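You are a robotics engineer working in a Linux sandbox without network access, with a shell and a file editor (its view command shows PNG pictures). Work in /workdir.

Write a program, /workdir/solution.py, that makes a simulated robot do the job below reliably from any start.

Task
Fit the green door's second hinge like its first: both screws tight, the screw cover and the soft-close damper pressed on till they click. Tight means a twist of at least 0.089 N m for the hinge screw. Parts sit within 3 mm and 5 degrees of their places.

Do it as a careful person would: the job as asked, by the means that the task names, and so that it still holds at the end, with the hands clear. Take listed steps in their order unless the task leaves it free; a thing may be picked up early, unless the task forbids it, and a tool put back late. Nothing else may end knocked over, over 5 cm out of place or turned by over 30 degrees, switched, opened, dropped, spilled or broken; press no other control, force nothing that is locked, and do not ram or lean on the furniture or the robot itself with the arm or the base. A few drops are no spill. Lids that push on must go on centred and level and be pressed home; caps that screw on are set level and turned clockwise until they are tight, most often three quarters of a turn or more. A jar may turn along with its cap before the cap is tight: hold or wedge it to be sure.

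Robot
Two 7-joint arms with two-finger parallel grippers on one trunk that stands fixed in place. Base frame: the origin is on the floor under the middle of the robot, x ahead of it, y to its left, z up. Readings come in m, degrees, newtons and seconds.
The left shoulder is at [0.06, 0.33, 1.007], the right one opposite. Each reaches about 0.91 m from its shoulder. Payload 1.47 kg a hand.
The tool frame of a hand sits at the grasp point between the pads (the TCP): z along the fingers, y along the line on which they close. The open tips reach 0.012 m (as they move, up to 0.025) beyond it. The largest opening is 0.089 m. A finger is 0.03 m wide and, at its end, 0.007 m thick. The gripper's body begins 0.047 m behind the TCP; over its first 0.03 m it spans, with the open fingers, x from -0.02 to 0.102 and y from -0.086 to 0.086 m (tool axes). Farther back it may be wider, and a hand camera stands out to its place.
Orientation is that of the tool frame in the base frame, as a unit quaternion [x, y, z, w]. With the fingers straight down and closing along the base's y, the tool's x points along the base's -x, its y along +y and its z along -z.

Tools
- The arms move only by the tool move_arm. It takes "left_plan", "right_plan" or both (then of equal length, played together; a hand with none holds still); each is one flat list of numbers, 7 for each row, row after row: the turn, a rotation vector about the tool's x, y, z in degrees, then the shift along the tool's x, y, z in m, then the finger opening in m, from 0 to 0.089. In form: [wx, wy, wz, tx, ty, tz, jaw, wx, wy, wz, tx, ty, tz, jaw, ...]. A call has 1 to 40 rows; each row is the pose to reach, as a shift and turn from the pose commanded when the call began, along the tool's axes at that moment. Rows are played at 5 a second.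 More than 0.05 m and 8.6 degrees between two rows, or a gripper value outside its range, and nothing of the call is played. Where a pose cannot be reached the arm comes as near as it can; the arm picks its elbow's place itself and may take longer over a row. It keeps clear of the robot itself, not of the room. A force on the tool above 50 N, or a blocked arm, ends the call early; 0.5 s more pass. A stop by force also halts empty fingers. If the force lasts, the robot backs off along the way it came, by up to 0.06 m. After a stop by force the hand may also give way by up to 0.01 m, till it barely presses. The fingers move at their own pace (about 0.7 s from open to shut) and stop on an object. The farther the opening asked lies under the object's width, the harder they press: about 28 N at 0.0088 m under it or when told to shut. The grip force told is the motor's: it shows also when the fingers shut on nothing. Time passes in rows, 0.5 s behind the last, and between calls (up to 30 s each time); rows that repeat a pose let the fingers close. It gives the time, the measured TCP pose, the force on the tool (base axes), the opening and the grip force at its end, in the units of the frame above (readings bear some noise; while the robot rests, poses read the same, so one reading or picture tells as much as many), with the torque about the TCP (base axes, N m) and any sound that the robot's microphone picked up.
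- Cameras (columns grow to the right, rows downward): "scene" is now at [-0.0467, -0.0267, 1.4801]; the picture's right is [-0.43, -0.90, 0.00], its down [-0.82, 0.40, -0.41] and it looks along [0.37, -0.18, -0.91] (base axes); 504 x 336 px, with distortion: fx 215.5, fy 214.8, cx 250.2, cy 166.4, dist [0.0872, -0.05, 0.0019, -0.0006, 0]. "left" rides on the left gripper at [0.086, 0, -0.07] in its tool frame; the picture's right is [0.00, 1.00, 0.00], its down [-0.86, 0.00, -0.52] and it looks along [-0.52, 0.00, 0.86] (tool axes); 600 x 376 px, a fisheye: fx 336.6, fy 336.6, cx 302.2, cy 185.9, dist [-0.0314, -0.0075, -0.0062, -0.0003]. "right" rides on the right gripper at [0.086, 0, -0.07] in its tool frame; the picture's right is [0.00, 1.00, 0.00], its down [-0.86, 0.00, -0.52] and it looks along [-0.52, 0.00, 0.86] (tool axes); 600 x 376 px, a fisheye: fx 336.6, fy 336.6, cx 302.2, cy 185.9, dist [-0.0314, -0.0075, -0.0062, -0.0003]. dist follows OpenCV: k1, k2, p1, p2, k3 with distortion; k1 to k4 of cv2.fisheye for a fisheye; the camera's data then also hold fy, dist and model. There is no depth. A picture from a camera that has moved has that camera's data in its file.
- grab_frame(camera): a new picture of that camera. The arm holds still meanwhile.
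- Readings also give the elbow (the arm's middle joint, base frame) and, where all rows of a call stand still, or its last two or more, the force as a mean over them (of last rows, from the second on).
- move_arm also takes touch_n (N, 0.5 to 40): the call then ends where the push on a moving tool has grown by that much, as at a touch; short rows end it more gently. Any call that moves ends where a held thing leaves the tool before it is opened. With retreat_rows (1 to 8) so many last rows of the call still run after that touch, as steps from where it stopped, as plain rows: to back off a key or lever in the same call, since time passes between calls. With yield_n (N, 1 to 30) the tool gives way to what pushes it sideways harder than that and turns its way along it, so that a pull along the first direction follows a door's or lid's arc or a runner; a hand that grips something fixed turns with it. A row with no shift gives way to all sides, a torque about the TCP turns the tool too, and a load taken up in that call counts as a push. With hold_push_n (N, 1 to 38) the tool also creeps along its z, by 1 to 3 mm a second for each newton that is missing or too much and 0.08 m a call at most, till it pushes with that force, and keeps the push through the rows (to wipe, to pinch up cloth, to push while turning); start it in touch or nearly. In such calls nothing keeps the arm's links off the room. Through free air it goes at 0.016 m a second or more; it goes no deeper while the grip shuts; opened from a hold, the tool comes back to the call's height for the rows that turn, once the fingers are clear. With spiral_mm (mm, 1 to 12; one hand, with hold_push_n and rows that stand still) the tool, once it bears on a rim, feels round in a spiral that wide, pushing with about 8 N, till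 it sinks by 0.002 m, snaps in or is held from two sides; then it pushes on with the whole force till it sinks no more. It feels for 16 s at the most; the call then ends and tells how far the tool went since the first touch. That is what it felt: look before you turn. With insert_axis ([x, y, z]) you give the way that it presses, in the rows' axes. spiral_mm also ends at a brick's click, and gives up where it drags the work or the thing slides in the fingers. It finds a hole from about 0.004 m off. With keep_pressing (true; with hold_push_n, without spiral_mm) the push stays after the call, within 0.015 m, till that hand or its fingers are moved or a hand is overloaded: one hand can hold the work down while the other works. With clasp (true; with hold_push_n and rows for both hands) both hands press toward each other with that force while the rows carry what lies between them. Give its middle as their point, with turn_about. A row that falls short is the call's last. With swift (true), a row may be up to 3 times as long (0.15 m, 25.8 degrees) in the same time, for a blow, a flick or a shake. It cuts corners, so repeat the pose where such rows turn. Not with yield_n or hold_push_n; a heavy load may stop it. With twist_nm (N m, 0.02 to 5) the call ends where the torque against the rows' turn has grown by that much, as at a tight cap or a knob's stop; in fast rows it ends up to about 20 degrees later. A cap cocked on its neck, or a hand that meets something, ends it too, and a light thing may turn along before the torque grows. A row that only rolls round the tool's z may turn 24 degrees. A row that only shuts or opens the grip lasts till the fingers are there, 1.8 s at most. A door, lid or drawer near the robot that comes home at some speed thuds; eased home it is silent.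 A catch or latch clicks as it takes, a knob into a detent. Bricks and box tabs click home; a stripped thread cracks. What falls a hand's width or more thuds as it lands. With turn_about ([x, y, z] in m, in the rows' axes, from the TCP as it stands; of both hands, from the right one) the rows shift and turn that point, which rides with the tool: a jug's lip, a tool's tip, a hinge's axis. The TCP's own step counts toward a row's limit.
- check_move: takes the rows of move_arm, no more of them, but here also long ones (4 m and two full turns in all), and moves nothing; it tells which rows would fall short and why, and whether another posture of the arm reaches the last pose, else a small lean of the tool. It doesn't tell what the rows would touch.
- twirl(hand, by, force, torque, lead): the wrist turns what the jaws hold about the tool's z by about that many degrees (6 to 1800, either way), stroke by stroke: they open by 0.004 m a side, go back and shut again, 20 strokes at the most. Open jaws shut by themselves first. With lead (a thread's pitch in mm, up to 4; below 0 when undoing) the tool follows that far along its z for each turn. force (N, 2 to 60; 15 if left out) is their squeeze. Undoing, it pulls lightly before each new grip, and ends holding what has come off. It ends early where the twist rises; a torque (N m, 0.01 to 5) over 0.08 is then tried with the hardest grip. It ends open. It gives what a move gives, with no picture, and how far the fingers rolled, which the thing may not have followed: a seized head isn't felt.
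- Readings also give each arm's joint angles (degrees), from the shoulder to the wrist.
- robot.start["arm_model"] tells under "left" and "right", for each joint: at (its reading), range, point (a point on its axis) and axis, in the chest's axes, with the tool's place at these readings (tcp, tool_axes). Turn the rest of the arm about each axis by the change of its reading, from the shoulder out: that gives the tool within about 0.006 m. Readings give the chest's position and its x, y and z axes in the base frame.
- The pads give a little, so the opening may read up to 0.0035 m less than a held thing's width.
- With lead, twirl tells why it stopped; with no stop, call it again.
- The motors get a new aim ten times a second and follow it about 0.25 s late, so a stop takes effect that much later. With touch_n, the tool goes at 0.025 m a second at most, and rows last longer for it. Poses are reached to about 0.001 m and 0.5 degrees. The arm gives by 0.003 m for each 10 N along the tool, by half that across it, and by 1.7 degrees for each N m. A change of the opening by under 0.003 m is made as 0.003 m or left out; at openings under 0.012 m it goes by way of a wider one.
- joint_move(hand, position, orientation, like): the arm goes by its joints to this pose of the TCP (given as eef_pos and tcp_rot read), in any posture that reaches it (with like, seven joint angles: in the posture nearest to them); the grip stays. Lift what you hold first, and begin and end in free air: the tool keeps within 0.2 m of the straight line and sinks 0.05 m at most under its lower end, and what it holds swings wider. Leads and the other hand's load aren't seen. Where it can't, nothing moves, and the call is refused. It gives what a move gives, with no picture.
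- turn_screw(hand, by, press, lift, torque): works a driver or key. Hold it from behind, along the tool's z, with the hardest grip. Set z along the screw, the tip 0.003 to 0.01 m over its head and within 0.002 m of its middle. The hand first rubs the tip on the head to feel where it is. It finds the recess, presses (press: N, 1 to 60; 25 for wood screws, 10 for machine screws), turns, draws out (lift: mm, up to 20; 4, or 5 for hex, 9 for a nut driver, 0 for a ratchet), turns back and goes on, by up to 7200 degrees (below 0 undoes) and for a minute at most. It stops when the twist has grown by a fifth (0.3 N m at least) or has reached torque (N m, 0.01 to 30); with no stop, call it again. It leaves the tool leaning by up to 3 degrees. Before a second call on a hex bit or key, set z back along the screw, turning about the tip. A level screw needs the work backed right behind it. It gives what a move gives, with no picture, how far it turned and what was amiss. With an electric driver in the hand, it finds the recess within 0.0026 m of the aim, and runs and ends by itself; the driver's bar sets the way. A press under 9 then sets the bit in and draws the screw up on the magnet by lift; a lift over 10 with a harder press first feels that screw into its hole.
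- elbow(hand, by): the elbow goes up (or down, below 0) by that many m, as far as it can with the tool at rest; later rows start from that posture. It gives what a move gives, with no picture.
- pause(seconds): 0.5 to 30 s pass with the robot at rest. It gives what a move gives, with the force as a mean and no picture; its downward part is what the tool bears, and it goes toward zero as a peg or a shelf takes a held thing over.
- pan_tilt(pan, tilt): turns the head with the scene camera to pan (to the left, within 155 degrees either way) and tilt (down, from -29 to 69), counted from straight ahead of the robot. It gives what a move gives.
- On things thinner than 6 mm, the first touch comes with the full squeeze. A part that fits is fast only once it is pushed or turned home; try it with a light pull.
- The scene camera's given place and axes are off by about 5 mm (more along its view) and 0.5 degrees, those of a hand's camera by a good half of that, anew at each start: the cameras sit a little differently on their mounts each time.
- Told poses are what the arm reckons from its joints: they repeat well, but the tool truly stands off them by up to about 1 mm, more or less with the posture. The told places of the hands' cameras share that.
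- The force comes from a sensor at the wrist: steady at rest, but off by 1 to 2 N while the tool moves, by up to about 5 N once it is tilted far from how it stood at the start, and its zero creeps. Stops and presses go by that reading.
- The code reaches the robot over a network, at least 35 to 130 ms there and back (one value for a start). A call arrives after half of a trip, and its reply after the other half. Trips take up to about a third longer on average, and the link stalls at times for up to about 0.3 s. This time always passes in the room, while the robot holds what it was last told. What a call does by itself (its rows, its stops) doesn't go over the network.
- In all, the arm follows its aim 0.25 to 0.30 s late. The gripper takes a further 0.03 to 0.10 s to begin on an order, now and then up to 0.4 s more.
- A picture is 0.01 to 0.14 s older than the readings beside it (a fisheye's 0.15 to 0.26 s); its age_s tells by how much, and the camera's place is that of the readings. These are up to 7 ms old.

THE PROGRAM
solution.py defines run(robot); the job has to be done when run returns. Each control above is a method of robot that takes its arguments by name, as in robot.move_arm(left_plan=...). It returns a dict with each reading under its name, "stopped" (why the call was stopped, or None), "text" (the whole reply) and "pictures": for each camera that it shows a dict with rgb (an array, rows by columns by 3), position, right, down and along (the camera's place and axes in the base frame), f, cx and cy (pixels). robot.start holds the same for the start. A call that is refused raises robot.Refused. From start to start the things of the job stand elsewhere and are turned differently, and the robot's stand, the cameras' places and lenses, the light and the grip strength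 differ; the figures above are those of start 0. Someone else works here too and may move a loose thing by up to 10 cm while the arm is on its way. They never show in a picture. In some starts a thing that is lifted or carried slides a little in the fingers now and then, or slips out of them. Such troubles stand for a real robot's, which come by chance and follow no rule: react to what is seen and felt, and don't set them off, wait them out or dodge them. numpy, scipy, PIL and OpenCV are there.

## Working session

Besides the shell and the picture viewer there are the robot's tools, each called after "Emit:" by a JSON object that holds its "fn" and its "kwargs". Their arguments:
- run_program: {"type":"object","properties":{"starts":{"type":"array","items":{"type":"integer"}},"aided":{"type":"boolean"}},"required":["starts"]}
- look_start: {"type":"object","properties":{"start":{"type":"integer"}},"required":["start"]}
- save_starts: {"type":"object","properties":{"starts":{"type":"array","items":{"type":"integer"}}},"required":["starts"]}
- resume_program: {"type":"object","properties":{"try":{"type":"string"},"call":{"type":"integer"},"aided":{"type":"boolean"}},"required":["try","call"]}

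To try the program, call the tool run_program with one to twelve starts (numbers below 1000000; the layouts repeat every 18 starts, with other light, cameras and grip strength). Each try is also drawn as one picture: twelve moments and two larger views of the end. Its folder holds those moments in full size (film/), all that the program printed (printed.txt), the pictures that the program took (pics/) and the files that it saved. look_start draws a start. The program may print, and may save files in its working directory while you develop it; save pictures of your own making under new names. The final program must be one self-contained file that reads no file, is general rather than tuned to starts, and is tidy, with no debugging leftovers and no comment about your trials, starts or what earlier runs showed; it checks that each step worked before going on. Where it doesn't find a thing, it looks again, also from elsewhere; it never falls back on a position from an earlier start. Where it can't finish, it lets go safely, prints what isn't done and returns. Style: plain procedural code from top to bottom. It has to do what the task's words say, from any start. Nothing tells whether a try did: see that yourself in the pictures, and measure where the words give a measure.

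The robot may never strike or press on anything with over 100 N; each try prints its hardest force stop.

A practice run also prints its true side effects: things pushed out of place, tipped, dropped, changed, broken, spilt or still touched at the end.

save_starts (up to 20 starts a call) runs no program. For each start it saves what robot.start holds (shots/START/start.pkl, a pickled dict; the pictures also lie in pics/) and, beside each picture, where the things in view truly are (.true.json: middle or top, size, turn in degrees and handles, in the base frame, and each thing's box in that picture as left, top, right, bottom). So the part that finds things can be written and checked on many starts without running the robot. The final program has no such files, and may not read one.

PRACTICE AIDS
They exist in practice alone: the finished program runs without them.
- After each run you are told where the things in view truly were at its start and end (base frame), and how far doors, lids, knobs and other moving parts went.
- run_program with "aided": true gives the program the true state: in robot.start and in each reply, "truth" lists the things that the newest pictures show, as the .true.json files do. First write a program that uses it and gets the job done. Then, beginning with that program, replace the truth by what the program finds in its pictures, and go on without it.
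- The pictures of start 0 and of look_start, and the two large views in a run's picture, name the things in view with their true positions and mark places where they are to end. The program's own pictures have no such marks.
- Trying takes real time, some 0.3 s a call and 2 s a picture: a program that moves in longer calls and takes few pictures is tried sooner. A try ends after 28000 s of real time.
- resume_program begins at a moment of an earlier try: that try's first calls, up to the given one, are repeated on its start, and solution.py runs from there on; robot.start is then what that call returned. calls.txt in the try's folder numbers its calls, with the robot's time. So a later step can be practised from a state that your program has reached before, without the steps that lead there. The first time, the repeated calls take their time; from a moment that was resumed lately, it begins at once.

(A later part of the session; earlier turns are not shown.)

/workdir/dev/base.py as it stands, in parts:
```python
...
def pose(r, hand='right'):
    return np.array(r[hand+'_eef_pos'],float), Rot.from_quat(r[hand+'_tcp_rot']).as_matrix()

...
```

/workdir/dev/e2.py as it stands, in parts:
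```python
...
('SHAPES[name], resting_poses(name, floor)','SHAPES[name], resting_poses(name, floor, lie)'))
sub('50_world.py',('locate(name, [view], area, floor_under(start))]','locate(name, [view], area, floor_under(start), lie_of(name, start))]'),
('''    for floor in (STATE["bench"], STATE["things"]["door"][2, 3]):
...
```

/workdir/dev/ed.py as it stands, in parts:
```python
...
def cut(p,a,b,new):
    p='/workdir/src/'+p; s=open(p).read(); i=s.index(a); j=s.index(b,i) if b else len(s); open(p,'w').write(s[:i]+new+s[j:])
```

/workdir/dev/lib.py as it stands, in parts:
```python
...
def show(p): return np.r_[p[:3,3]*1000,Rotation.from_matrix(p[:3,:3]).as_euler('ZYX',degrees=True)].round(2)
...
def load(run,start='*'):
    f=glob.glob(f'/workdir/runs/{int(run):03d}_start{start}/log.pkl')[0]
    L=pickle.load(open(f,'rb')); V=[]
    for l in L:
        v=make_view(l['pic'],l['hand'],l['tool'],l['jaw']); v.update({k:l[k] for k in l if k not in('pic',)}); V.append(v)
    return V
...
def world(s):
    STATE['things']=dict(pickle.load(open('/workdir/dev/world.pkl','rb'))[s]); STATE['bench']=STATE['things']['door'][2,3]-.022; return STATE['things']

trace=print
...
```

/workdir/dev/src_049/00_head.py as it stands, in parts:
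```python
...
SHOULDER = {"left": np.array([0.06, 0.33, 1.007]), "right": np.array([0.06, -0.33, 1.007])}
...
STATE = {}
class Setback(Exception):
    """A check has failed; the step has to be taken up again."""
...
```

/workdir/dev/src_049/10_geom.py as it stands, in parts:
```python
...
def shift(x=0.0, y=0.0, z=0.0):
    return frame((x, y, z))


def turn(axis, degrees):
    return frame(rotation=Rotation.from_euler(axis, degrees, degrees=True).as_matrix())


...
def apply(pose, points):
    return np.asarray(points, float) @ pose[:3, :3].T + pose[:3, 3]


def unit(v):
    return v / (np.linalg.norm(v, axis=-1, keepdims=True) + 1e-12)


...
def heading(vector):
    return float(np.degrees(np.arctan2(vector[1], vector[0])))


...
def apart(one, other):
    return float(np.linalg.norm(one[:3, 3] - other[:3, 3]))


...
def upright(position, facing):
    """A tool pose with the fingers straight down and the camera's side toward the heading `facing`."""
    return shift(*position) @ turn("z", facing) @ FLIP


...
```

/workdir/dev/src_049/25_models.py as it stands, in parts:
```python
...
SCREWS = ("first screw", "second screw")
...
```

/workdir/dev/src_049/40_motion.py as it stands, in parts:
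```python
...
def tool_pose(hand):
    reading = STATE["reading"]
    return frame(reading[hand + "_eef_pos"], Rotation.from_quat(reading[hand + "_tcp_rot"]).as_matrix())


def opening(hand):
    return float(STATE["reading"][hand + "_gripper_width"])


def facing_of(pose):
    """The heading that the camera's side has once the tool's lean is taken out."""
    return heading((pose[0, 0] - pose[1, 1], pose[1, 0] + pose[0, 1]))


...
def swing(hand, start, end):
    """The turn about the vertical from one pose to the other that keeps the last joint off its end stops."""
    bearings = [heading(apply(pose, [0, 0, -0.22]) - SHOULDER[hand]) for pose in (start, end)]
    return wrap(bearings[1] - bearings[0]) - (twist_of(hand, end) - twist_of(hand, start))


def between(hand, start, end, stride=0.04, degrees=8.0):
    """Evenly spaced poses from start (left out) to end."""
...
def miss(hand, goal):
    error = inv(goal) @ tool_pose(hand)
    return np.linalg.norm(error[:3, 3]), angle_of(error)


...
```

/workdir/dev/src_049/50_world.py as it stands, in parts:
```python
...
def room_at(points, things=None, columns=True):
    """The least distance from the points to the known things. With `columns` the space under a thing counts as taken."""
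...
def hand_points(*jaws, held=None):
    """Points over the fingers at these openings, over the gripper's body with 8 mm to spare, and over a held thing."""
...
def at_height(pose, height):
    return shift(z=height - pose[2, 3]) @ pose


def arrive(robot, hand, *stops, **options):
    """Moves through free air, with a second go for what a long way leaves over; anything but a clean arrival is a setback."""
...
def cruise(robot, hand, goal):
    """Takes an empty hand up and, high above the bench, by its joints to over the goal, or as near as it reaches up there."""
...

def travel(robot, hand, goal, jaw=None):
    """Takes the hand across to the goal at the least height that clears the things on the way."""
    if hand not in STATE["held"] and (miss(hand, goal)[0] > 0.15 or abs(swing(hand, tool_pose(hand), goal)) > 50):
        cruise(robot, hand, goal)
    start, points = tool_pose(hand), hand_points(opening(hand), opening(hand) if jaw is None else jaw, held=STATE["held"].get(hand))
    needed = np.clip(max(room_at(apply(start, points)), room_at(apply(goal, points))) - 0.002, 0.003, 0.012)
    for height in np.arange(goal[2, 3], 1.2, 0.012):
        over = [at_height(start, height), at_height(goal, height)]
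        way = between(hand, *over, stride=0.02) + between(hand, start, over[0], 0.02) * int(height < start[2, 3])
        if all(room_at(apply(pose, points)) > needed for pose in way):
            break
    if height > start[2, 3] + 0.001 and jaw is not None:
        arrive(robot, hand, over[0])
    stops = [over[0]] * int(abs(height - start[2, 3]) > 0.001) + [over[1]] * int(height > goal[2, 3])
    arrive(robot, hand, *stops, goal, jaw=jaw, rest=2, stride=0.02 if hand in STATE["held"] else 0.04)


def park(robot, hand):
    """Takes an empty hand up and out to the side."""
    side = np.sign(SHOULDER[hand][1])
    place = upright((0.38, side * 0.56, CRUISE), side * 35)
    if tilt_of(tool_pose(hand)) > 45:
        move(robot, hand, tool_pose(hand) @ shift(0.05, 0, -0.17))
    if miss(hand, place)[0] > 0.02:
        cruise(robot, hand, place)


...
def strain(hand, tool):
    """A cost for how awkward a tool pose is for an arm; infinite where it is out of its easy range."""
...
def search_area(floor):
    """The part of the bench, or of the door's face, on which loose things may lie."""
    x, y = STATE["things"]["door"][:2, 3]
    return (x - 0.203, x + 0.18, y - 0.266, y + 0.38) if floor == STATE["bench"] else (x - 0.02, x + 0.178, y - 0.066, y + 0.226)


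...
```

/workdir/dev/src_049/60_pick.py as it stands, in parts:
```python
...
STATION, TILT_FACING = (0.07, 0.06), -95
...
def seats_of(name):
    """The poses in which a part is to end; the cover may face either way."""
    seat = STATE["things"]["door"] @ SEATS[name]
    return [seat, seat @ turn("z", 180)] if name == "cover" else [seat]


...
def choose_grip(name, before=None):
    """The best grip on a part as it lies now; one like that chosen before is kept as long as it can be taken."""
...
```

View /workdir/view/a.png

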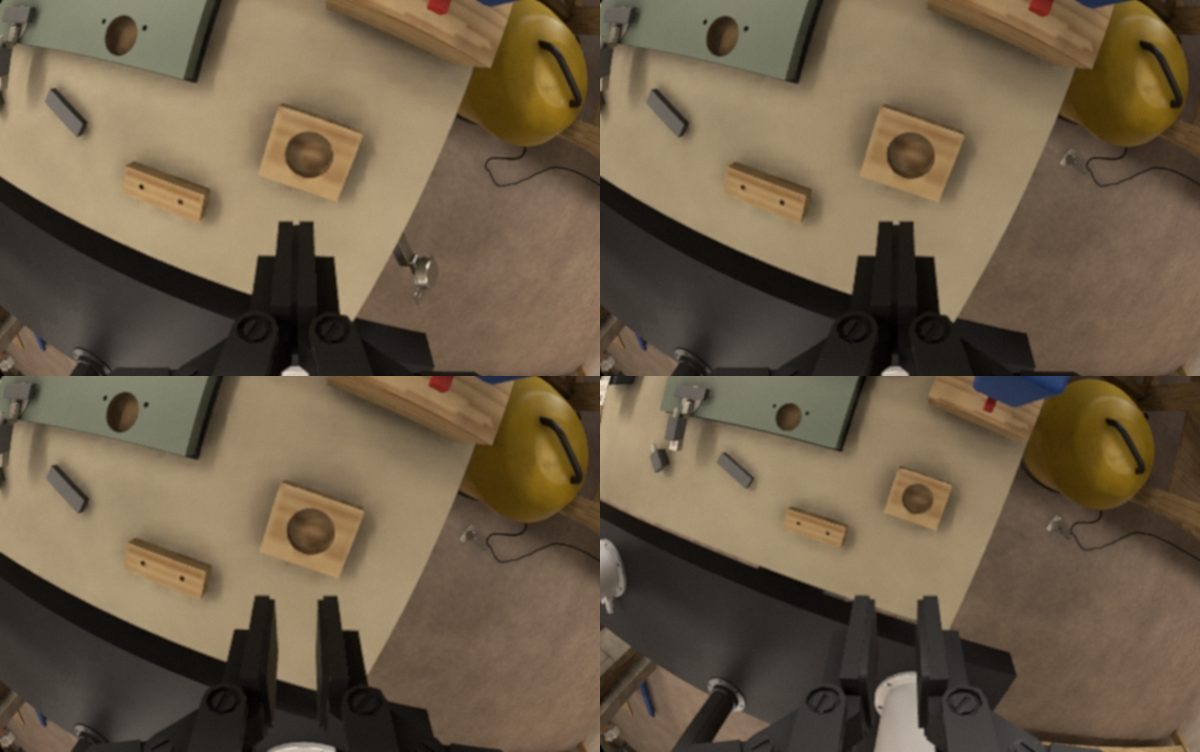

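```bash
cd /workdir && cat dev/lib.py && cat > dev/h1.py <<'E'
import sys,glob,pickle,numpy as np
for d in sorted(glob.glob('/workdir/runs/04[56]_start*')):
    try: S=pickle.load(open(d+'/states.pkl','rb'))
    except Exception as e: continue
    out=[];cur=None
    L={}
    import re
    for line in open(d+'/trace.txt'):
        m=re.match(r'#(\d+) t\d+ (\w+ )?([lr]) .*?p\[\s*([-\d.]+)\s+([-\d.]+)\s+([-\d.]+)\s*\]',line)
        if m: L[int(m[1])]=(m[3],float(m[4]),float(m[5]),float(m[6]))
    for n in sorted(S):
        st=S[n]
        for h,(name,g) in st.get('held',{}).items():
            if name!='driver' and h in st['aim']:
                z=(st['aim'][h]@g)[2,3]
                if not out or out[-1][0]!=name or out[-1][2]<n-3: out.append([name,z,n])
                out[-1][1]=max(out[-1][1],z); out[-1][2]=n
    print(d.split('/')[-1],' '.join('%s:%d'%(a[0][0] if 'screw' not in a[0] else 's',a[1]*1000) for a in out))
E
python3 dev/h1.py
```

```text
import glob,pickle,sys
exec(''.join(open(f).read() for f in sorted(glob.glob('/workdir/src/*.py'))))
from scipy.optimize import least_squares
import geo
from geo import sheet
np.set_printoptions(precision=4,suppress=True,linewidth=200)
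STATE.update(mount={'left':NOMINAL_MOUNT,'right':NOMINAL_MOUNT},things={},held={},bench=.74,fallen=set(),misses=dict.fromkeys(LOOSE_PARTS,0),**{'false screws':[]})
def old_mount(x): return frame(geo.MOUNT_P+x[:3],geo.MOUNT_R@Rotation.from_rotvec(x[3:6]).as_matrix())
def old_views(run,x,name):
    L=pickle.load(open(f'/workdir/runs/{run}/log.pkl','rb')); STATE['mount'][name]=old_mount(x)
    return [make_view(l['cam'],name,frame(l['p'],l['R']),l['jaw']) for l in L]
def overlay(shape,pose,view,size=360,pad=12,title='',gamma=.7):
    e=visible_edges(shape,pose,view); uv=project(view,apply(pose,e[:,:3] if len(e)>3 else shape['edges'][:,:3]))
    c=(uv.min(0)+uv.max(0))/2; w=min(600,(uv.max(0)-uv.min(0)).max()+2*pad); k=size/w
    M=np.array([[k,0,size/2-c[0]*k],[0,k,size/2-c[1]*k]]); t=cv2.warpAffine((255*(view['rgb'][:,:,::-1]/255.)**gamma).astype(np.uint8),M,(size,size),flags=cv2.INTER_CUBIC)
    if len(e)>3:
        for u,v in uv@M[:,:2].T+M[:,2]: cv2.circle(t,(int(u*16),int(v*16)),14,(0,0,255),-1,cv2.LINE_AA,4)
    cv2.putText(t,title,(2,12),0,.42,(0,255,255),1); return t
def fit_dims(make,d0,groups,iters=(5,3,2,2,1.5,1.5),sig=1.5,free=(5,5,5,5,5,5)):
    """groups: list of [views,pose]; d0: dict of dims"""
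    keys=list(d0); d=np.array([d0[k] for k in keys],float); D0=d.copy(); n=len(d)
    for reach in iters:
        sh=make(**dict(zip(keys,d))); J=[];G=[];W=[]
        for gi,(views,pose) in enumerate(groups):
            for v in views:
                eye=apply(inv(pose),lens_pose(v)[:3,3])
                def alle(s):
                    parts=[s['edges']]
                    for a,b,r in s['rods']:
                        a,b=np.array(a,float),np.array(b,float); q=unit(np.cross(b-a,eye/MM-(a+b)/2))*r
                        parts+=[line(a+sd*q,b+sd*q,spacing=1.0) for sd in(1,-1)]
                    return np.vstack(parts)
                A=alle(sh); e=visible_edges(sh,pose,v)
                if len(e)<4: continue
                idx=np.array([np.argmin(np.abs(A[:,:6]-r[:6]).sum(1)) for r in e])
                il=inv(lens_pose(v))@pose; px,al,nr=edge_normals(v,il,e); g,c=nearest_edges(v,px,al,nr,reach)
                j=np.zeros((len(e),n+6*len(groups)))
                for k in range(n):
                    for h in(1e-4,-1e-4):
                        dd=d.copy(); dd[k]+=h; B=alle(make(**dict(zip(keys,dd))))
                        if len(B)==len(A): j[:,k]=((to_pixels(v,apply(il,B[idx,:3]))-px)*nr).sum(1)/h; break
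                for k in range(6): j[:,n+6*gi+k]=((to_pixels(v,apply(il@SMALL_STEPS[k],e[:,:3]))-px)*nr).sum(1)/1e-5
                J.append(j);G.append(g);W.append(c*e[:,6])
        J=np.vstack(J);G=np.concatenate(G);W=np.concatenate(W); s=np.zeros(J.shape[1])
        pr=np.r_[np.full(n,sig**-2.),np.tile((np.maximum(free,1e-4)*np.repeat([MM,np.pi/180],3))**-2,len(groups))]
        for _ in range(6):
            t=W/(1+((G-J@s)/(.35*reach))**2)**1.5; s=np.linalg.solve(J.T@(J*t[:,None])+np.diag(pr),J.T@(t*G)-np.r_[(d-D0)*sig**-2,np.zeros(6*len(groups))])
        d+=s[:n]
        for gi,g in enumerate(groups): g[1]=g[1]@nudge(s[n+6*gi:n+6*gi+6])
    print({k:round(float(x),2) for k,x in zip(keys,d)},'med',np.median(np.abs(G-J@s)[W>.3]))
    return make(**dict(zip(keys,d)))
def show(p): return np.r_[p[:3,3]*1000,Rotation.from_matrix(p[:3,:3]).as_euler('ZYX',degrees=True)].round(2)
survey_=survey
def survey(s): return load(6 if s<9 else 7,s)
def load(run,start='*'):
    f=glob.glob(f'/workdir/runs/{int(run):03d}_start{start}/log.pkl')[0]
    L=pickle.load(open(f,'rb')); V=[]
    for l in L:
        v=make_view(l['pic'],l['hand'],l['tool'],l['jaw']); v.update({k:l[k] for k in l if k not in('pic',)}); V.append(v)
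    return V
def thumb(v,sc=.6,title=''):
    t=cv2.resize(v['rgb'][:,:,::-1],None,fx=sc,fy=sc,interpolation=cv2.INTER_AREA if sc<1 else cv2.INTER_CUBIC); cv2.putText(t,title,(2,12),0,.42,(0,255,255),1); return t


def edge_normals(view, in_lens, edges):
    pixels = to_pixels(view, apply(in_lens, edges[:, :3]))
    along = unit(to_pixels(view, apply(in_lens, edges[:, :3] + 0.0005 * edges[:, 3:6])) - pixels)
    return pixels, along, np.c_[-along[:, 1], along[:, 0]]
SMALL_STEPS = [nudge(1e-5 * np.eye(6)[k]) for k in range(6)]
def cal(s):
    m,D=pickle.load(open('/workdir/dev/cal.pkl','rb'))[s]; STATE['mount']=dict(m); return survey(s),D
def truths(V):
    out={}
    for v in V:
        for t in v['truth'] or []:
            L=out.setdefault(t['name'],[])
            if not any(np.linalg.norm(np.subtract(t['centre'],u['centre']))<.003 for u in L): L.append(t)
    return out
def crop(v,p,half,size=250,title='',gamma=.7):
    u,w=project(v,np.array(p,float)); k=size/(2*half); M=np.array([[k,0,size/2-u*k],[0,k,size/2-w*k]])
    t=cv2.warpAffine((255*(v['rgb'][:,:,::-1]/255.)**gamma).astype(np.uint8),M,(size,size),flags=cv2.INTER_CUBIC); cv2.putText(t,title,(2,12),0,.42,(0,255,255),1); return t

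def behind_fingers(view, points, g=0.0008):
    return hidden_by(grown(finger_boxes(view["jaw"]),g), apply(inv(view["tool"]), points), STATE["mount"][view["hand"]][:3, 3])
def world(s):
    STATE['things']=dict(pickle.load(open('/workdir/dev/world.pkl','rb'))[s]); STATE['bench']=STATE['things']['door'][2,3]-.022; return STATE['things']

trace=print

def sight_lines(view, pixels):
    pixels = np.asarray(pixels, float)
    a, b = (pixels[..., 0] - view["cx"]) / view["f"], (pixels[..., 1] - view["cy"]) / view["fy"]
    bent, k = np.hypot(a, b) + 1e-9, view["dist"]
    angle = bent
    for _ in range(10):
        a2 = angle * angle
        angle = bent / (1 + a2 * (k[0] + a2 * (k[1] + a2 * (k[2] + a2 * k[3]))))
    local = np.stack([np.sin(angle) * a / bent, np.sin(angle) * b / bent, np.cos(angle)], -1)
    return local @ lens_pose(view)[:3, :3].T


def on_level(view, pixels, height):
    """Where the sight lines of these pixels meet a level plane."""
    eye, lines = lens_pose(view)[:3, 3], sight_lines(view, pixels)
    return eye + lines * ((height - eye[2]) / lines[..., 2])[..., None]


045_start18 s:782
045_start19 s:781 s:782 s:782 d:756 h:797 s:851 s:777 s:850 c:793 d:803
045_start20 s:781 s:780 c:755 h:796 s:852 s:851 s:778 s:851 s:850 c:793 d:803
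045_start21 s:781 s:781 h:796 s:850 s:776 s:850 c:756 c:793 d:803
045_start22 s:782 s:781 h:797 s:852 s:852
045_start23 s:786 s:781 h:797 s:849 s:782 s:851 c:793 d:803
045_start24 s:782 s:782 s:782 h:797 s:776 s:851 s:850 s:853 s:851 c:794 d:803
045_start25 s:781 s:779 h:796 s:851 s:851 c:793 d:803
045_start28 s:783 s:783 h:798 s:776 s:854 s:853 c:795 d:805
045_start31 s:782 s:782 h:796 s:852 s:852 s:850 c:793 d:803
045_start32 s:781 s:782 h:796 s:832 s:851 s:851 c:793 d:804
045_start34 s:781 s:782 h:796 s:851 s:851 c:793 d:803
046_start11 s:783 s:782 c:756 h:800 h:797 s:851 s:853 s:782 s:851 c:794 d:816 d:788 d:793 d:793 d:804
046_start18 s:782 s:782 h:796 s:851 s:851 s:851 s:850 s:777 s:849 c:793 d:803
046_start22 s:782 s:782 h:797 s:851 s:853 c:794 d:804
046_start31 s:782 s:782 h:797 s:852 s:769 s:851 c:793 d:803
046_start32 s:781 s:780 h:797 s:851 s:850 c:793 d:803
046_start35 s:781 s:781 h:869 h:796 s:850 s:800 s:850 s:850 c:763 c:792 d:802
046_start36 s:782 s:782 h:796 s:851 s:850 c:793 d:803
046_start37 s:785 s:781 d:755 h:796 s:850 s:851 s:781 s:849 c:792 d:803
046_start38 s:781 s:781 c:755 h:796 s:851 s:851 c:793 d:803
046_start39 s:781 s:781 h:808 h:796 s:851 s:851 s:851 c:755 c:793 d:803 d:798 d:806 d:792 d:803
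046_start40 s:784 s:779 h:795 s:851 s:776 s:851 c:792 d:802
046_start41 s:782 s:782 h:796 s:831 s:850 s:850 c:805
```

```bash
cd /workdir && cat src/25_models.py && cat src/10_geom.py
```

```text
# ---------------------------------------------------------------- the parts (mm)

NOMINAL_MOUNT = shift(0.086, 0.0, -0.07) @ turn("y", -31.15) @ turn("z", 90)

# Hinge: origin in the middle of the cup, level with the flange's underside; x toward the screws, the arm at -x.
HINGE = model(
    [box_edges(-71.4, -20.3, -8, 8, 8.6, 20.95), rectangle(-49.6, -37.55, -3.5, 3.5, 20.95), arc((-61.56, 0, 20.95), 3, weight=0.3),
     arc((0, 0, 2), 18.9, 90, 270), line((-4.5, -4.2, 10.85), (-4.5, 4.2, 10.85), 0.5), line((-0.4, -8.4, 2), (-0.4, 8.4, 2), 0.5)]
    + [edge for s in (1, -1) for edge in (
        line((17.9, s * 5, 2), (17.9, s * 30, 2)), line((2.2, s * 31, 2), (17.1, s * 31, 2)), line((1.4, s * 19.5, 2), (1.4, s * 30.2, 2)),
        arc((9.5, s * 22.5, 2), 2.9), line((-19.8, s * 5.2, 10.85), (-5.5, s * 5.2, 10.85), 0.5), line((-14, s * 8.4, 2), (-0.9, s * 8.4, 2), 0.5))],
    [(-71.4, -20.3, -8, 8, 8.6, 20.95), (-26, -4.5, -5.2, 5.2, 3.5, 10.85), (1.4, 17.9, -31, 31, 0, 2),
     (-13.3, 13.3, -13.3, 13.3, -11.5, 2), (-17, 17, -8, 8, -11.5, 2), (-8, 8, -17, 17, -11.5, 2)])

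# Damper: origin under the middle of its body, level with the skirts' lower ends; x along the plunger.
DAMPER = model(
    [box_edges(-15.16, 15.16, -10.58, 10.58, 9.9, 21.33), arc((28.14, 0, 15.6), 4.5, axis=0, weight=0.5)]
    + [line((-13.5, s * 10.63, 0), (13.5, s * 10.63, 0), 0.5) for s in (1, -1)]
    + [line((a * 14.26, s * w, 0.8), (a * 14.26, s * w, 8.4), 0.5) for s in (1, -1) for a in (1, -1) for w in (10.63, 8.45)],
    [(-15.16, 15.16, -10.58, 10.58, 9.9, 21.33), (-14.26, 14.26, 8.45, 10.63, 0, 11), (-14.26, 14.26, -10.63, -8.45, 0, 11),
     (14, 28.14, -3.4, 3.4, 12.2, 19)], [((16.2, 0, 15.6), (27.1, 0, 15.6), 4.5)])

# Cover: origin in the middle of its underside, long side along y.
COVER = model([box_edges(-8.25, 8.25, -30.75, 30.75, 1.2, 10)], [(-8.25, 8.25, -30.75, 30.75, 0, 10)])
# After a fall either face may be up, so the edges of both count alike.
FALLEN_COVER = {**COVER, "edges": np.vstack([rectangle(-8.25, 8.25, -30.75, 30.75, z) for z in (0, 10)]
                                            + [line((x, y, 0.8), (x, y, 9.2)) for x in (-8.25, 8.25) for y in (-30.75, 30.75)])}
POCKETS = {**COVER, "edges": np.vstack([rectangle(-5.25, 5.25, y - 5.25, y + 5.25, 0) for y in (-22.5, 22.5)])}

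# Screw: origin under the head, x toward the point.
SCREW = model(
    [arc((x, 0, 0), radius, axis=0, weight=weight, spacing=1) for x, radius, weight in
     ((0, 4.45, 0.7), (-4, 3.75, 0.7), (-4, 2.55, 0.45), (12, 2.07, 0.5))],
    [(-4.1, 0, -3.1, 3.1, -3.1, 3.1), (-2.3, 0, -4.4, 4.4, -1.6, 1.6), (-2.3, 0, -1.6, 1.6, -4.4, 4.4), (0, 12, -1.7, 1.7, -1.7, 1.7)],
    [((0.5, 0, 0), (11.7, 0, 0), 2.3), ((-2.6, 0, 0), (0, 0, 0), 4.45)])

# Door: origin in the middle of the empty bore on the top face, x away from the hinge edge, the first hinge at y = 160.
CLAMPS = [(90.5, 150.5, -94, -64, -22, 6), (90.5, 150.5, 224, 254, -22, 6)]
DOOR = model(
    [rectangle(-22.5, 180.5, -68, 228, 0, 0.5, spacing=4), arc((0, 0, 0), 17.3, weight=1.5)]
    + [arc((9.5, s * 22.5, 0), 2.3, weight=2) for s in (1, -1)] + [rectangle(*c[:4], c[5], 0.5, spacing=4) for c in CLAMPS],
    [(-22.5, 180.5, -68, 228, -22, 0), (-25, 183, -70.5, 230.5, -22, -18)])
DOOR_FITTINGS = model([], [(-71.4, -20, 152, 168, 8.6, 21), (-56.2, -12.9, 149.4, 170.6, 11.9, 33.3),
                           (-20, 17.6, 141, 179, 0, 11), (1.4, 17.6, 129, 191, 0, 11.7)] + CLAMPS)

# The two wooden holders on the bench: origin in the middle of the top face.
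RACK = model([rectangle(-14, 14, -40, 40, 0)] + [arc((0, s * 20, 0), 2.55) for s in (1, -1)], [(-14, 14, -40, 40, -16, 0)])
CUP_BLOCK = model([rectangle(-28, 28, -32, 32, 0), arc((0, 0, 0), 17.85)], [(-28, 28, -32, 32, -18, 0)])

# The wide open fingers in the tool frame.
FINGERS = model([edge for s in (1, -1) for edge in (
    line((-10, s * 44.6, 11), (10, s * 44.6, 11), 0.4), line((-15, s * 44.72, 5), (-15, s * 44.72, -24), 0.4),
    line((16, s * 51.3, 7), (16, s * 51.3, -1), 0.4), line((9, s * 57.45, -3), (9, s * 57.45, -12), 0.4),
    line((15, s * 47.3, 10.86), (15, s * 50.8, 10.86), 0.4))])

# Driver: origin at the bit's tip, z up the shaft, the way bar along x with its red end out at -x.
DRIVER = model(
    [box_edges(-31, 20.2, -3.8, 3.8, 98, 107, spacing=0.7)] + [edge for a in (1, -1) for edge in (
        *(line((-12, a * 20.95, z), (12, a * 20.95, z)) for z in (126, 190)),
        *(line((x, a * 20.95, 127), (x, a * 20.95, 189), 0.7) for x in (13, -13)),
        *(line((a * 1.5, b * 2.1, 220.7), (a * 1.5, b * 5.7, 220.7), 1, 0.7) for b in (1, -1)),
        *(line((b * 2.1, a * 1.5, 220.7), (b * 5.7, a * 1.5, 220.7), 1, 0.7) for b in (1, -1)))],
    [(-20.75, 20.75, -15, 15, 118, 214.5), (-15, 15, -20.75, 20.75, 118, 214.5), (-19, 19, -19, 19, 114, 218.5),
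     (-15, 15, -15, 15, 112, 220.5), (-13, 13, -13, 13, 86, 112), (-31, 20.2, -3.8, 3.8, 98, 107), (-3, 3, -3, 3, 0, 86)],
    [rod for a in (14.75, -14.75) for b, z in ((14.75, 118.3), (-14.75, 214.5)) for rod in (
        ((a, b, 118), (a, b, 213), 6), ((a, -14, z), (a, 14, z), 6), ((-14, a, z), (14, a, z), 6))])

# The driver's block: origin in the middle of the top face.
TOOL_BLOCK = model([box_edges(-35, 35, -52.5, 52.5, -70, 0, spacing=3), arc((0, 0, 0), 4.2, weight=2, spacing=1)],
                   [(-35, 35, -52.5, 52.5, -70, 0)])

# Room to keep off, in the door's axes: the leaflet that leans behind the door and the label feeder beside it.
KEEP_OFF = model([], [(x, 400, -210, 310, -22, z) for x, z in ((185, 45), (235, 105), (280, 170), (325, 245))]
                 + [(-22, 112, 348, 432, -22, 42)])

# The gripper's body, its camera and the wrist in the tool frame.
HAND_BODY = model([], [(-38, 38, -56, 56, -170, -50), (30, 110, -22, 22, -125, -55), (-58, 0, -20, 20, -135, -88),
                       (-50, 50, -50, 50, -240, -170)])

SHAPES = {"door": DOOR, "fittings": DOOR_FITTINGS, "keep off": KEEP_OFF, "rack": RACK, "cup block": CUP_BLOCK,
          "tool block": TOOL_BLOCK, "driver": DRIVER, "hinge": HINGE, "damper": DAMPER, "cover": COVER,
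          "first screw": SCREW, "second screw": SCREW}
SCREWS = ("first screw", "second screw")
LOOSE_PARTS = ("hinge", "damper", "cover") + SCREWS

# How the cover and the damper can lie after a fall.
UPSETS = {"cover": [turn("y", 90), turn("y", 180)], "damper": [turn("x", 90), turn("x", -90), turn("x", 180), turn("y", -90)]}

# The parts' places in the hinge's axes.
SEATS = {"hinge": np.eye(4), "cover": shift(0.0095, 0, 0.00175), "damper": shift(-0.041, 0, 0.0119)}
HOLES = [shift(0.0095, side * 0.0225, 0.002) @ turn("y", 90) for side in (-1, 1)]
# ---------------------------------------------------------------- geometry

def frame(position=(0, 0, 0), rotation=np.eye(3)):
    pose = np.eye(4)
    pose[:3, :3], pose[:3, 3] = rotation, position
    return pose


def shift(x=0.0, y=0.0, z=0.0):
    return frame((x, y, z))


def turn(axis, degrees):
    return frame(rotation=Rotation.from_euler(axis, degrees, degrees=True).as_matrix())


def nudge(six):
    """The pose made of a shift (m) and a rotation vector (rad)."""
    return frame(six[:3], Rotation.from_rotvec(six[3:]).as_matrix())


def as_six(pose):
    return np.r_[pose[:3, 3], Rotation.from_matrix(pose[:3, :3]).as_rotvec()]


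def apply(pose, points):
    return np.asarray(points, float) @ pose[:3, :3].T + pose[:3, 3]


def unit(v):
    return v / (np.linalg.norm(v, axis=-1, keepdims=True) + 1e-12)


def wrap(degrees):
    return (degrees + 180.0) % 360.0 - 180.0


def heading(vector):
    return float(np.degrees(np.arctan2(vector[1], vector[0])))


def angle_of(pose):
    return float(np.degrees(Rotation.from_matrix(pose[:3, :3]).magnitude()))


def apart(one, other):
    return float(np.linalg.norm(one[:3, 3] - other[:3, 3]))


def tilt_of(pose):
    return float(np.degrees(np.arccos(np.clip(abs(pose[2, 2]), 0, 1))))


def upright(position, facing):
    """A tool pose with the fingers straight down and the camera's side toward the heading `facing`."""
    return shift(*position) @ turn("z", facing) @ FLIP


def tip_reach(jaw):
    """How far the finger tips stand beyond the TCP at this opening."""
    return float(np.interp(jaw, [0.0, 0.02, 0.04, 0.06, 0.075, 0.089], [0.0251, 0.0253, 0.0241, 0.0209, 0.0171, 0.012]))


def lens_pose(view):
    return view["tool"] @ STATE["mount"][view["hand"]]


def sight(hand, pose):
    """The direction in which a hand's camera now sees something."""
    return unit(pose[:3, 3] - (tool_pose(hand) @ STATE["mount"][hand])[:3, 3])


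def to_pixels(view, local):
    """Pixels of points given in the camera's own axes."""
    across = np.hypot(local[..., 0], local[..., 1]) + 1e-9
    angle = np.minimum(np.arctan2(across, local[..., 2]), 1.25)
    k, a2 = view["dist"], angle * angle
    scale = angle * (1 + a2 * (k[0] + a2 * (k[1] + a2 * (k[2] + a2 * k[3])))) / across
    return np.stack([view["cx"] + view["f"] * scale * local[..., 0], view["cy"] + view["fy"] * scale * local[..., 1]], -1)


def project(view, points):
    return to_pixels(view, apply(inv(lens_pose(view)), points))


def sample(image, pixels):
    flat = np.ascontiguousarray(pixels.reshape(-1, 2), np.float32)
    padded = np.concatenate([flat, np.zeros((-len(flat) % 512, 2), np.float32)]).reshape(-1, 512, 2)
    values = cv2.remap(image, padded, None, cv2.INTER_LINEAR, borderMode=cv2.BORDER_REPLICATE)
    return values.reshape((-1,) + image.shape[2:])[:len(flat)].reshape(pixels.shape[:-1] + image.shape[2:])


def inside_picture(view, pixels, margin=3):
    rows, columns = view["rgb"].shape[:2]
    u, v = pixels[..., 0], pixels[..., 1]
    return (u > margin) & (u < columns - 1 - margin) & (v > margin) & (v < rows - 1 - margin)


def hidden_by(boxes, points, eye):
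    """Which of the points lie behind one of the boxes (low corner, high corner), seen from the eye."""
    hidden = np.zeros(len(points), bool)
    step = 1.0 / np.where(np.abs(eye - points) < 1e-9, 1e-9, eye - points)
    for low, high in boxes:
        a, b = (low - points) * step, (high - points) * step
        enter, leave = np.minimum(a, b).max(1), np.maximum(a, b).min(1)
        hidden |= (enter < leave) & (leave > 0) & (enter < 1)
    return hidden


def finger_boxes(jaw):
    """The fingers and their links as boxes in the tool frame."""
    tip, inner, boxes = tip_reach(jaw), jaw / 2, []
    for half, near, far, back, front in ((0.016, 0.0, 0.007, -0.047, 0.0), (0.012, 0.0, 0.0125, -0.047, -0.012),
                                         (0.019, 0.003, 0.022, -0.056, -0.031), (0.019, 0.0, 0.045, -0.09, -0.048)):
        for side in (1, -1):
            ys = sorted((side * (inner + near), side * (inner + far)))
            boxes.append([[-half, ys[0], tip + back], [half, ys[1], tip + front]])
    return np.array(boxes)


def box_points(box, step):
    """Points over the faces of a box (low corner, high corner)."""
    axes = [np.linspace(low, high, int(np.ceil((high - low) / step)) + 1) for low, high in box.T]
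    grid = np.stack(np.meshgrid(*axes, indexing="ij"), -1).reshape(-1, 3)
    return grid[((grid == box[0]) | (grid == box[1])).any(1)]


def box_distance(boxes, points):
    """How far each point lies outside the nearest box; below zero inside."""
    gaps = np.maximum(boxes[:, 0] - points[:, None], points[:, None] - boxes[:, 1])
    return (np.linalg.norm(np.maximum(gaps, 0), axis=2) + np.minimum(gaps.max(2), 0)).min(1)


def grown(boxes, margin):
    return boxes + np.array([[-margin], [margin]])


def bounds(shape):
    return np.array([shape["boxes"][:, 0].min(0), shape["boxes"][:, 1].max(0)])


def heights(shape, pose):
    """The heights of the corners of a model's boxes."""
    return apply(pose, np.vstack([box_points(box, 1.0) for box in shape["boxes"]]))[:, 2]
```

View /workdir/runs/049_start53/film.png

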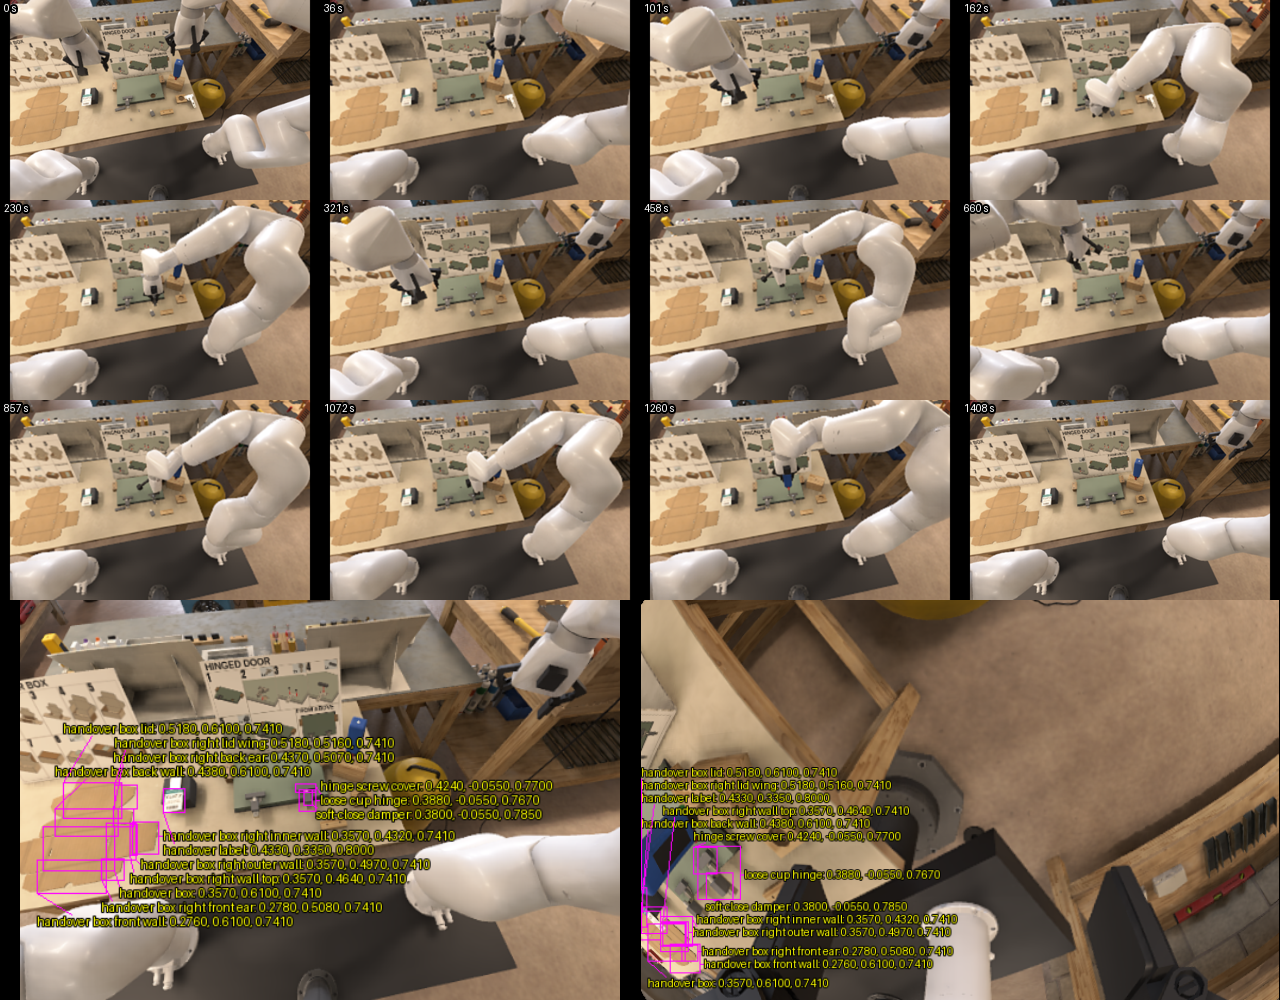

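```bash
cd /workdir && for s in 42 43 44 45 47 48 49 50 51 52 53; do echo "== $s: $(wc -l < runs/049_start$s/calls.txt) calls, $(tail -1 runs/049_start$s/calls.txt)"; cat runs/049_start$s/printed.txt; done; cat dev/ed.py; cat dev/final.py
```

```text
== 42: 294 calls, 294 627.4 s joint_move
start the second screw: the second screw has slipped in the left hand
Done: the hinge is fitted.
== 43: 262 calls, 262 574.5 s joint_move
Done: the hinge is fitted.
== 44: 365 calls, 365 780.0 s joint_move
Done: the hinge is fitted.
== 45: 439 calls, 439 981.8 s joint_move
start the first screw: the first screw has slipped in the left hand
Done: the hinge is fitted.
== 47: 370 calls, 370 804.7 s joint_move
lay the parts out: the first screw has slipped in the right hand
lay the parts out: the first screw has slipped in the left hand
lay the parts out: the cover has slipped in the right hand
Done: the hinge is fitted.
== 48: 338 calls, 338 742.8 s joint_move
start the second screw: the second screw has slipped in the left hand
press the damper on: the damper has slipped in the right hand
Done: the hinge is fitted.
== 49: 262 calls, 262 554.8 s joint_move
Done: the hinge is fitted.
== 50: 428 calls, 428 890.5 s joint_move
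start the second screw: the second screw has slipped in the left hand
start the second screw: the second screw has slipped in the right hand
press the cover on: the cover does not click
Done: the hinge is fitted.
== 51: 459 calls, 459 896.9 s joint_move
lay the parts out: the first screw has slipped in the left hand
seat the hinge: the hinge does not go in
start the second screw: the second screw has slipped in the left hand
start the second screw: the second screw has slipped in the left hand
Done: the hinge is fitted.
== 52: 324 calls, 324 686.3 s joint_move
lay the parts out: the second screw has slipped in the right hand
start the first screw: the first screw has slipped in the left hand
Done: the hinge is fitted.
== 53: 713 calls, 713 1407.8 s joint_move
start the first screw: the first screw has slipped in the right hand
start the first screw: the first screw has slipped in the right hand
start the first screw: the first screw does not take
Done: the hinge is fitted.
def sub(p,*pairs):
    p='/workdir/src/'+p; s=open(p).read()
    for a,b in pairs:
        assert s.count(a)==1,(p,a,s.count(a)); s=s.replace(a,b)
    open(p,'w').write(s)
def cut(p,a,b,new):
    p='/workdir/src/'+p; s=open(p).read(); i=s.index(a); j=s.index(b,i) if b else len(s); open(p,'w').write(s[:i]+new+s[j:])
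"""final.py: the tidy build"""
import glob,re,py_compile
s=''.join(open(f).read() for f in sorted(glob.glob('/workdir/src/*.py')))
s=''.join(l for l in s.splitlines(True) if not l.lstrip().startswith('trace('))
s=re.sub(r'\n+(# -{20})',r'\n\n\n\1',s)
s=s.replace('block, block_share = best_fit(TOOL_BLOCK, views, guesses, (1, 1, 0.5, 0.2, 0.2, 4))','block = best_fit(TOOL_BLOCK, views, guesses, (1, 1, 0.5, 0.2, 0.2, 4))[0]')
assert 'trace' not in s and 'show(' not in s
open('/workdir/solution.py','w').write(s); py_compile.compile('/workdir/solution.py',doraise=True); print(len(s.splitlines()),'lines')
```

```bash
cd /workdir/dev && cat > h2.py <<'E'
from lib import *
import time
def old_height(hand,start,goal,points):
    needed = np.clip(max(room_at(apply(start, points)), room_at(apply(goal, points))) - 0.002, 0.003, 0.012)
    for height in np.arange(goal[2, 3], 1.2, 0.012):
        over = [at_height(start, height), at_height(goal, height)]
        way = between(hand, *over, stride=0.02) + between(hand, start, over[0], 0.02) * int(height < start[2, 3])
        if all(room_at(apply(pose, points)) > needed for pose in way): break
    return height
def cases(s):
    T=world(s); T.setdefault('fittings',T['door']); T.setdefault('keep off',T['door'])
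    for name in SCREWS+('hinge','cover','damper'):
        if name not in T: continue
        try: c=choose_grip(name)
        except Setback: print(s,name,'no grip'); T.pop(name); continue
        hand=c['hand']; grip=inv(c['grip']); T.pop(name); STATE['held']={hand:(name,grip)}
        start=shift(z=.012)@c['tool']
        if name in SCREWS:
            spot=apply(T['door'],[*STATION,0.0]); goals=[upright(spot+[0,0,.041],f) for f in (facing_of(start),heading(spot-SHOULDER[hand]))]
        else:
            seat=min(seats_of(name),key=lambda seat: strain(hand,seat@inv(grip))); tool=seat@inv(grip); back,up=(.03,.035) if name=='hinge' else (.02,.03)
            goals=[shift(*(-back * unit(tool[:3, 0] * [1, 1, 0]) + [0, 0, up])) @ tool]
        for goal in goals[-1:]: yield name,hand,grip,start,goal,hand_points(c['width'],held=(name,grip))
        if name=='hinge': T['hinge']=T['door']
if __name__=='__main__':
  for s in range(18):
    print(s,' '.join('%s:%d'%(n[:3],1000*(at_height(st,old_height(h,st,g,p))@gr)[2,3]) for n,h,gr,st,g,p in cases(s)))
E
time python3 h2.py
```

```text
0 fir:781 sec:781 hin:807 cov:804 dam:803
1 fir:780 sec:780 hin:888 cov:804 dam:802
2 fir:782 sec:818 hin:808 cov:805 dam:804
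3 fir:794 sec:782 hin:810 cov:937 dam:804
4 fir:781 sec:781 hin:810 cov:805 dam:803
5 fir:782 sec:818 hin:810 cov:806 dam:804
6 fir:781 sec:781 hin:809 cov:793 dam:803
7 fir:793 sec:793 hin:810 cov:793 dam:803
8 fir:781 sec:781 hin:810 cov:793 dam:803
9 fir:782 sec:782 hin:811 cov:818 dam:804
10 fir:781 sec:817 hin:789 cov:793 dam:803
11 fir:913 sec:781 hin:800 cov:805 dam:815
12 fir:781 sec:781 hin:797 cov:805 dam:803
13 fir:783 sec:915 hin:790 cov:915 dam:805
14 fir:782 sec:782 hin:810 cov:805 dam:815
15 fir:816 sec:781 hin:809 cov:793 dam:803
16 fir:781 sec:911 hin:787 cov:792 dam:803
17 fir:782 sec:806 hin:940 cov:818 dam:804
real	0m10.291s
user	0m10.350s
sys	0m0.072s
```

```bash
cd /workdir/dev && cat > e60.py <<'E'
from ed import *
cut('50_world.py','def travel(robot','def park(','''def over_the_bench(point, margin):
    """Whether a point lies at least so far inside the bench's near and right edges."""
    near, _, right, _ = search_area(STATE["bench"])
    return point[0] > near + margin and point[1] > right + margin


def detours(hand, first, last):
    """Ways between two poses that step aside at one end or at both, the shorter steps first."""
    for far, bearing in itertools.product((0.025, 0.05, 0.08), range(0, 360, 45)):
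        step = shift(*far * turn("z", bearing)[:3, 0])
        for asides in ([step @ first], [step @ last], [step @ first, step @ last]):
            if all(strain(hand, pose) < np.inf and over_the_bench(pose[:3, 3], 0.06) for pose in asides):
                yield [first, *asides, last]


def low_way(hand, start, goal, points):
    """The stops of the lowest level way across that keeps these points of the hand clear of the things.
    A part is rather carried round a tall thing than over it, so that it cannot fall far."""
    needed = np.clip(max(room_at(apply(start, points)), room_at(apply(goal, points))) - 0.002, 0.003, 0.012)

    def is_clear(way):
        stops = [start] * int(way[0][2, 3] < start[2, 3]) + way
        poses = [pose for one, other in itertools.pairwise(stops) for pose in between(hand, one, other, 0.02)]
        return all(room_at(apply(pose, some)) > needed for some in (points[::9], points) for pose in poses)

    for height in np.arange(goal[2, 3], 1.2, 0.012):
        ways = [[at_height(start, height), at_height(goal, height)]]
        if hand in STATE["held"] and height > max(start[2, 3], goal[2, 3]) + 0.03:
            ways += detours(hand, at_height(start, height - 0.024), at_height(goal, height - 0.024))
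        for way in filter(is_clear, ways):
            return way
    raise Setback(f"there is no clear way for the {hand} hand")


def travel(robot, hand, goal, jaw=None):
    """Takes the hand across to the goal, as low as the things on the way allow."""
    if hand not in STATE["held"] and (miss(hand, goal)[0] > 0.15 or abs(swing(hand, tool_pose(hand), goal)) > 50):
        cruise(robot, hand, goal)
    start, points = tool_pose(hand), hand_points(opening(hand), opening(hand) if jaw is None else jaw, held=STATE["held"].get(hand))
    first, *asides, last = low_way(hand, start, goal, points)
    if first[2, 3] > start[2, 3] + 0.001 and jaw is not None:
        arrive(robot, hand, first)
    stops = [first] * int(apart(first, start) > 0.001) + asides + [last] * int(apart(last, goal) > 0.0)
    arrive(robot, hand, *stops, goal, jaw=jaw, rest=2, stride=0.02 if hand in STATE["held"] else 0.04)


''')
E
python3 e60.py; python3 --version; cat > h3.py <<'E'
from h2 import *
import lib
for s in range(18):
    o=[]
    for n,h,gr,st,g,p in cases(s):
        t=time.time(); w=low_way(h,st,g,p); 
        o.append('%s:%d>%d%s'%(n[:3],1000*(at_height(st,old_height(h,st,g,p))@gr)[2,3],1000*(w[0]@gr)[2,3],'' if len(w)==2 else '*%d(%.1fs)'%(len(w),time.time()-t)))
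    print(s,' '.join(o))
E
time python3 h3.py
```

```text
Python 3.13.15
0 fir:781>781 sec:781>781 hin:807>807 cov:804>804 dam:803>803
1 fir:780>780 sec:780>780 hin:888>804*3(0.2s) cov:804>804 dam:802>802
2 fir:782>782 sec:818>818 hin:808>808 cov:805>805 dam:804>804
3 fir:794>794 sec:782>782 hin:810>810 cov:937>937 dam:804>804
4 fir:781>781 sec:781>781 hin:810>810 cov:805>805 dam:803>803
5 fir:782>782 sec:818>818 hin:810>810 cov:806>806 dam:804>804
6 fir:781>781 sec:781>781 hin:809>809 cov:793>793 dam:803>803
7 fir:793>793 sec:793>793 hin:810>810 cov:793>793 dam:803>803
8 fir:781>781 sec:781>781 hin:810>810 cov:793>793 dam:803>803
9 fir:782>782 sec:782>782 hin:811>811 cov:818>818 dam:804>804
10 fir:781>781 sec:817>817 hin:789>789 cov:793>793 dam:803>803
11 fir:913>793*3(0.2s) sec:781>781 hin:800>800 cov:805>805 dam:815>815
12 fir:781>781 sec:781>781 hin:797>797 cov:805>805 dam:803>803
13 fir:783>783 sec:915>795*4(0.5s) hin:790>790 cov:915>807*3(0.3s) dam:805>805
14 fir:782>782 sec:782>782 hin:810>810 cov:805>805 dam:815>815
15 fir:816>816 sec:781>781 hin:809>809 cov:793>793 dam:803>803
16 fir:781>781 sec:911>803*3(0.6s) hin:787>787 cov:792>792 dam:803>803
17 fir:782>782 sec:806>806 hin:940>820*3(0.2s) cov:818>818 dam:804>804
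real	0m14.087s
user	0m14.245s
sys	0m0.044s
```

```bash
cd /workdir/dev && cat > h4.py <<'E'
from h2 import *
for n,h,gr,st,g,p in cases(3):
    if n=='cover':
        print(h,show(st),facing_of(st),show(g),facing_of(g),swing(h,st,g)); print(show(STATE['things']['driver']))
        for q in between(h,at_height(st,.83),at_height(g,.83),0.02): print(round(facing_of(q)),q[:2,3],{k:round(room_at(apply(q,p),{k:v}),3) for k,v in STATE['things'].items() if room_at(apply(q,p),{k:v})<.012})
E
python3 h4.py
```

```text
right [ 432.62 -320.81  782.9   -94.97   11.92 -179.8 ] -94.99574254150288 [ 423.77  -35.47  823.84   89.9    12.01 -179.99] 89.8992083618815 184.89495090338437
[ 513. -253.  746.   -5.    0.    0.]
-87 [ 0.4323 -0.3089] {'driver': np.float64(-0.001)}
-80 [ 0.4319 -0.297 ] {'driver': np.float64(0.0)}
-72 [ 0.4315 -0.2851] {'driver': np.float64(-0.001)}
-64 [ 0.4311 -0.2733] {'driver': np.float64(-0.005)}
-56 [ 0.4308 -0.2614] {'driver': np.float64(-0.012)}
-49 [ 0.4304 -0.2495] {'driver': np.float64(-0.016)}
-41 [ 0.43   -0.2376] {'driver': np.float64(-0.016)}
-33 [ 0.4297 -0.2257] {'driver': np.float64(-0.014)}
-26 [ 0.4293 -0.2138] {'driver': np.float64(-0.011)}
-18 [ 0.4289 -0.2019] {'driver': np.float64(-0.013)}
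-10 [ 0.4286 -0.19  ] {'driver': np.float64(-0.005)}
-3 [ 0.4282 -0.1781] {'driver': np.float64(-0.005)}
5 [ 0.4278 -0.1663] {'driver': np.float64(0.007)}
13 [ 0.4275 -0.1544] {}
21 [ 0.4271 -0.1425] {}
28 [ 0.4267 -0.1306] {}
36 [ 0.4264 -0.1187] {}
44 [ 0.426  -0.1068] {}
51 [ 0.4256 -0.0949] {}
59 [ 0.4252 -0.083 ] {}
67 [ 0.4249 -0.0711] {}
74 [ 0.4245 -0.0592] {}
82 [ 0.4241 -0.0474] {}
90 [ 0.4238 -0.0355] {}
```

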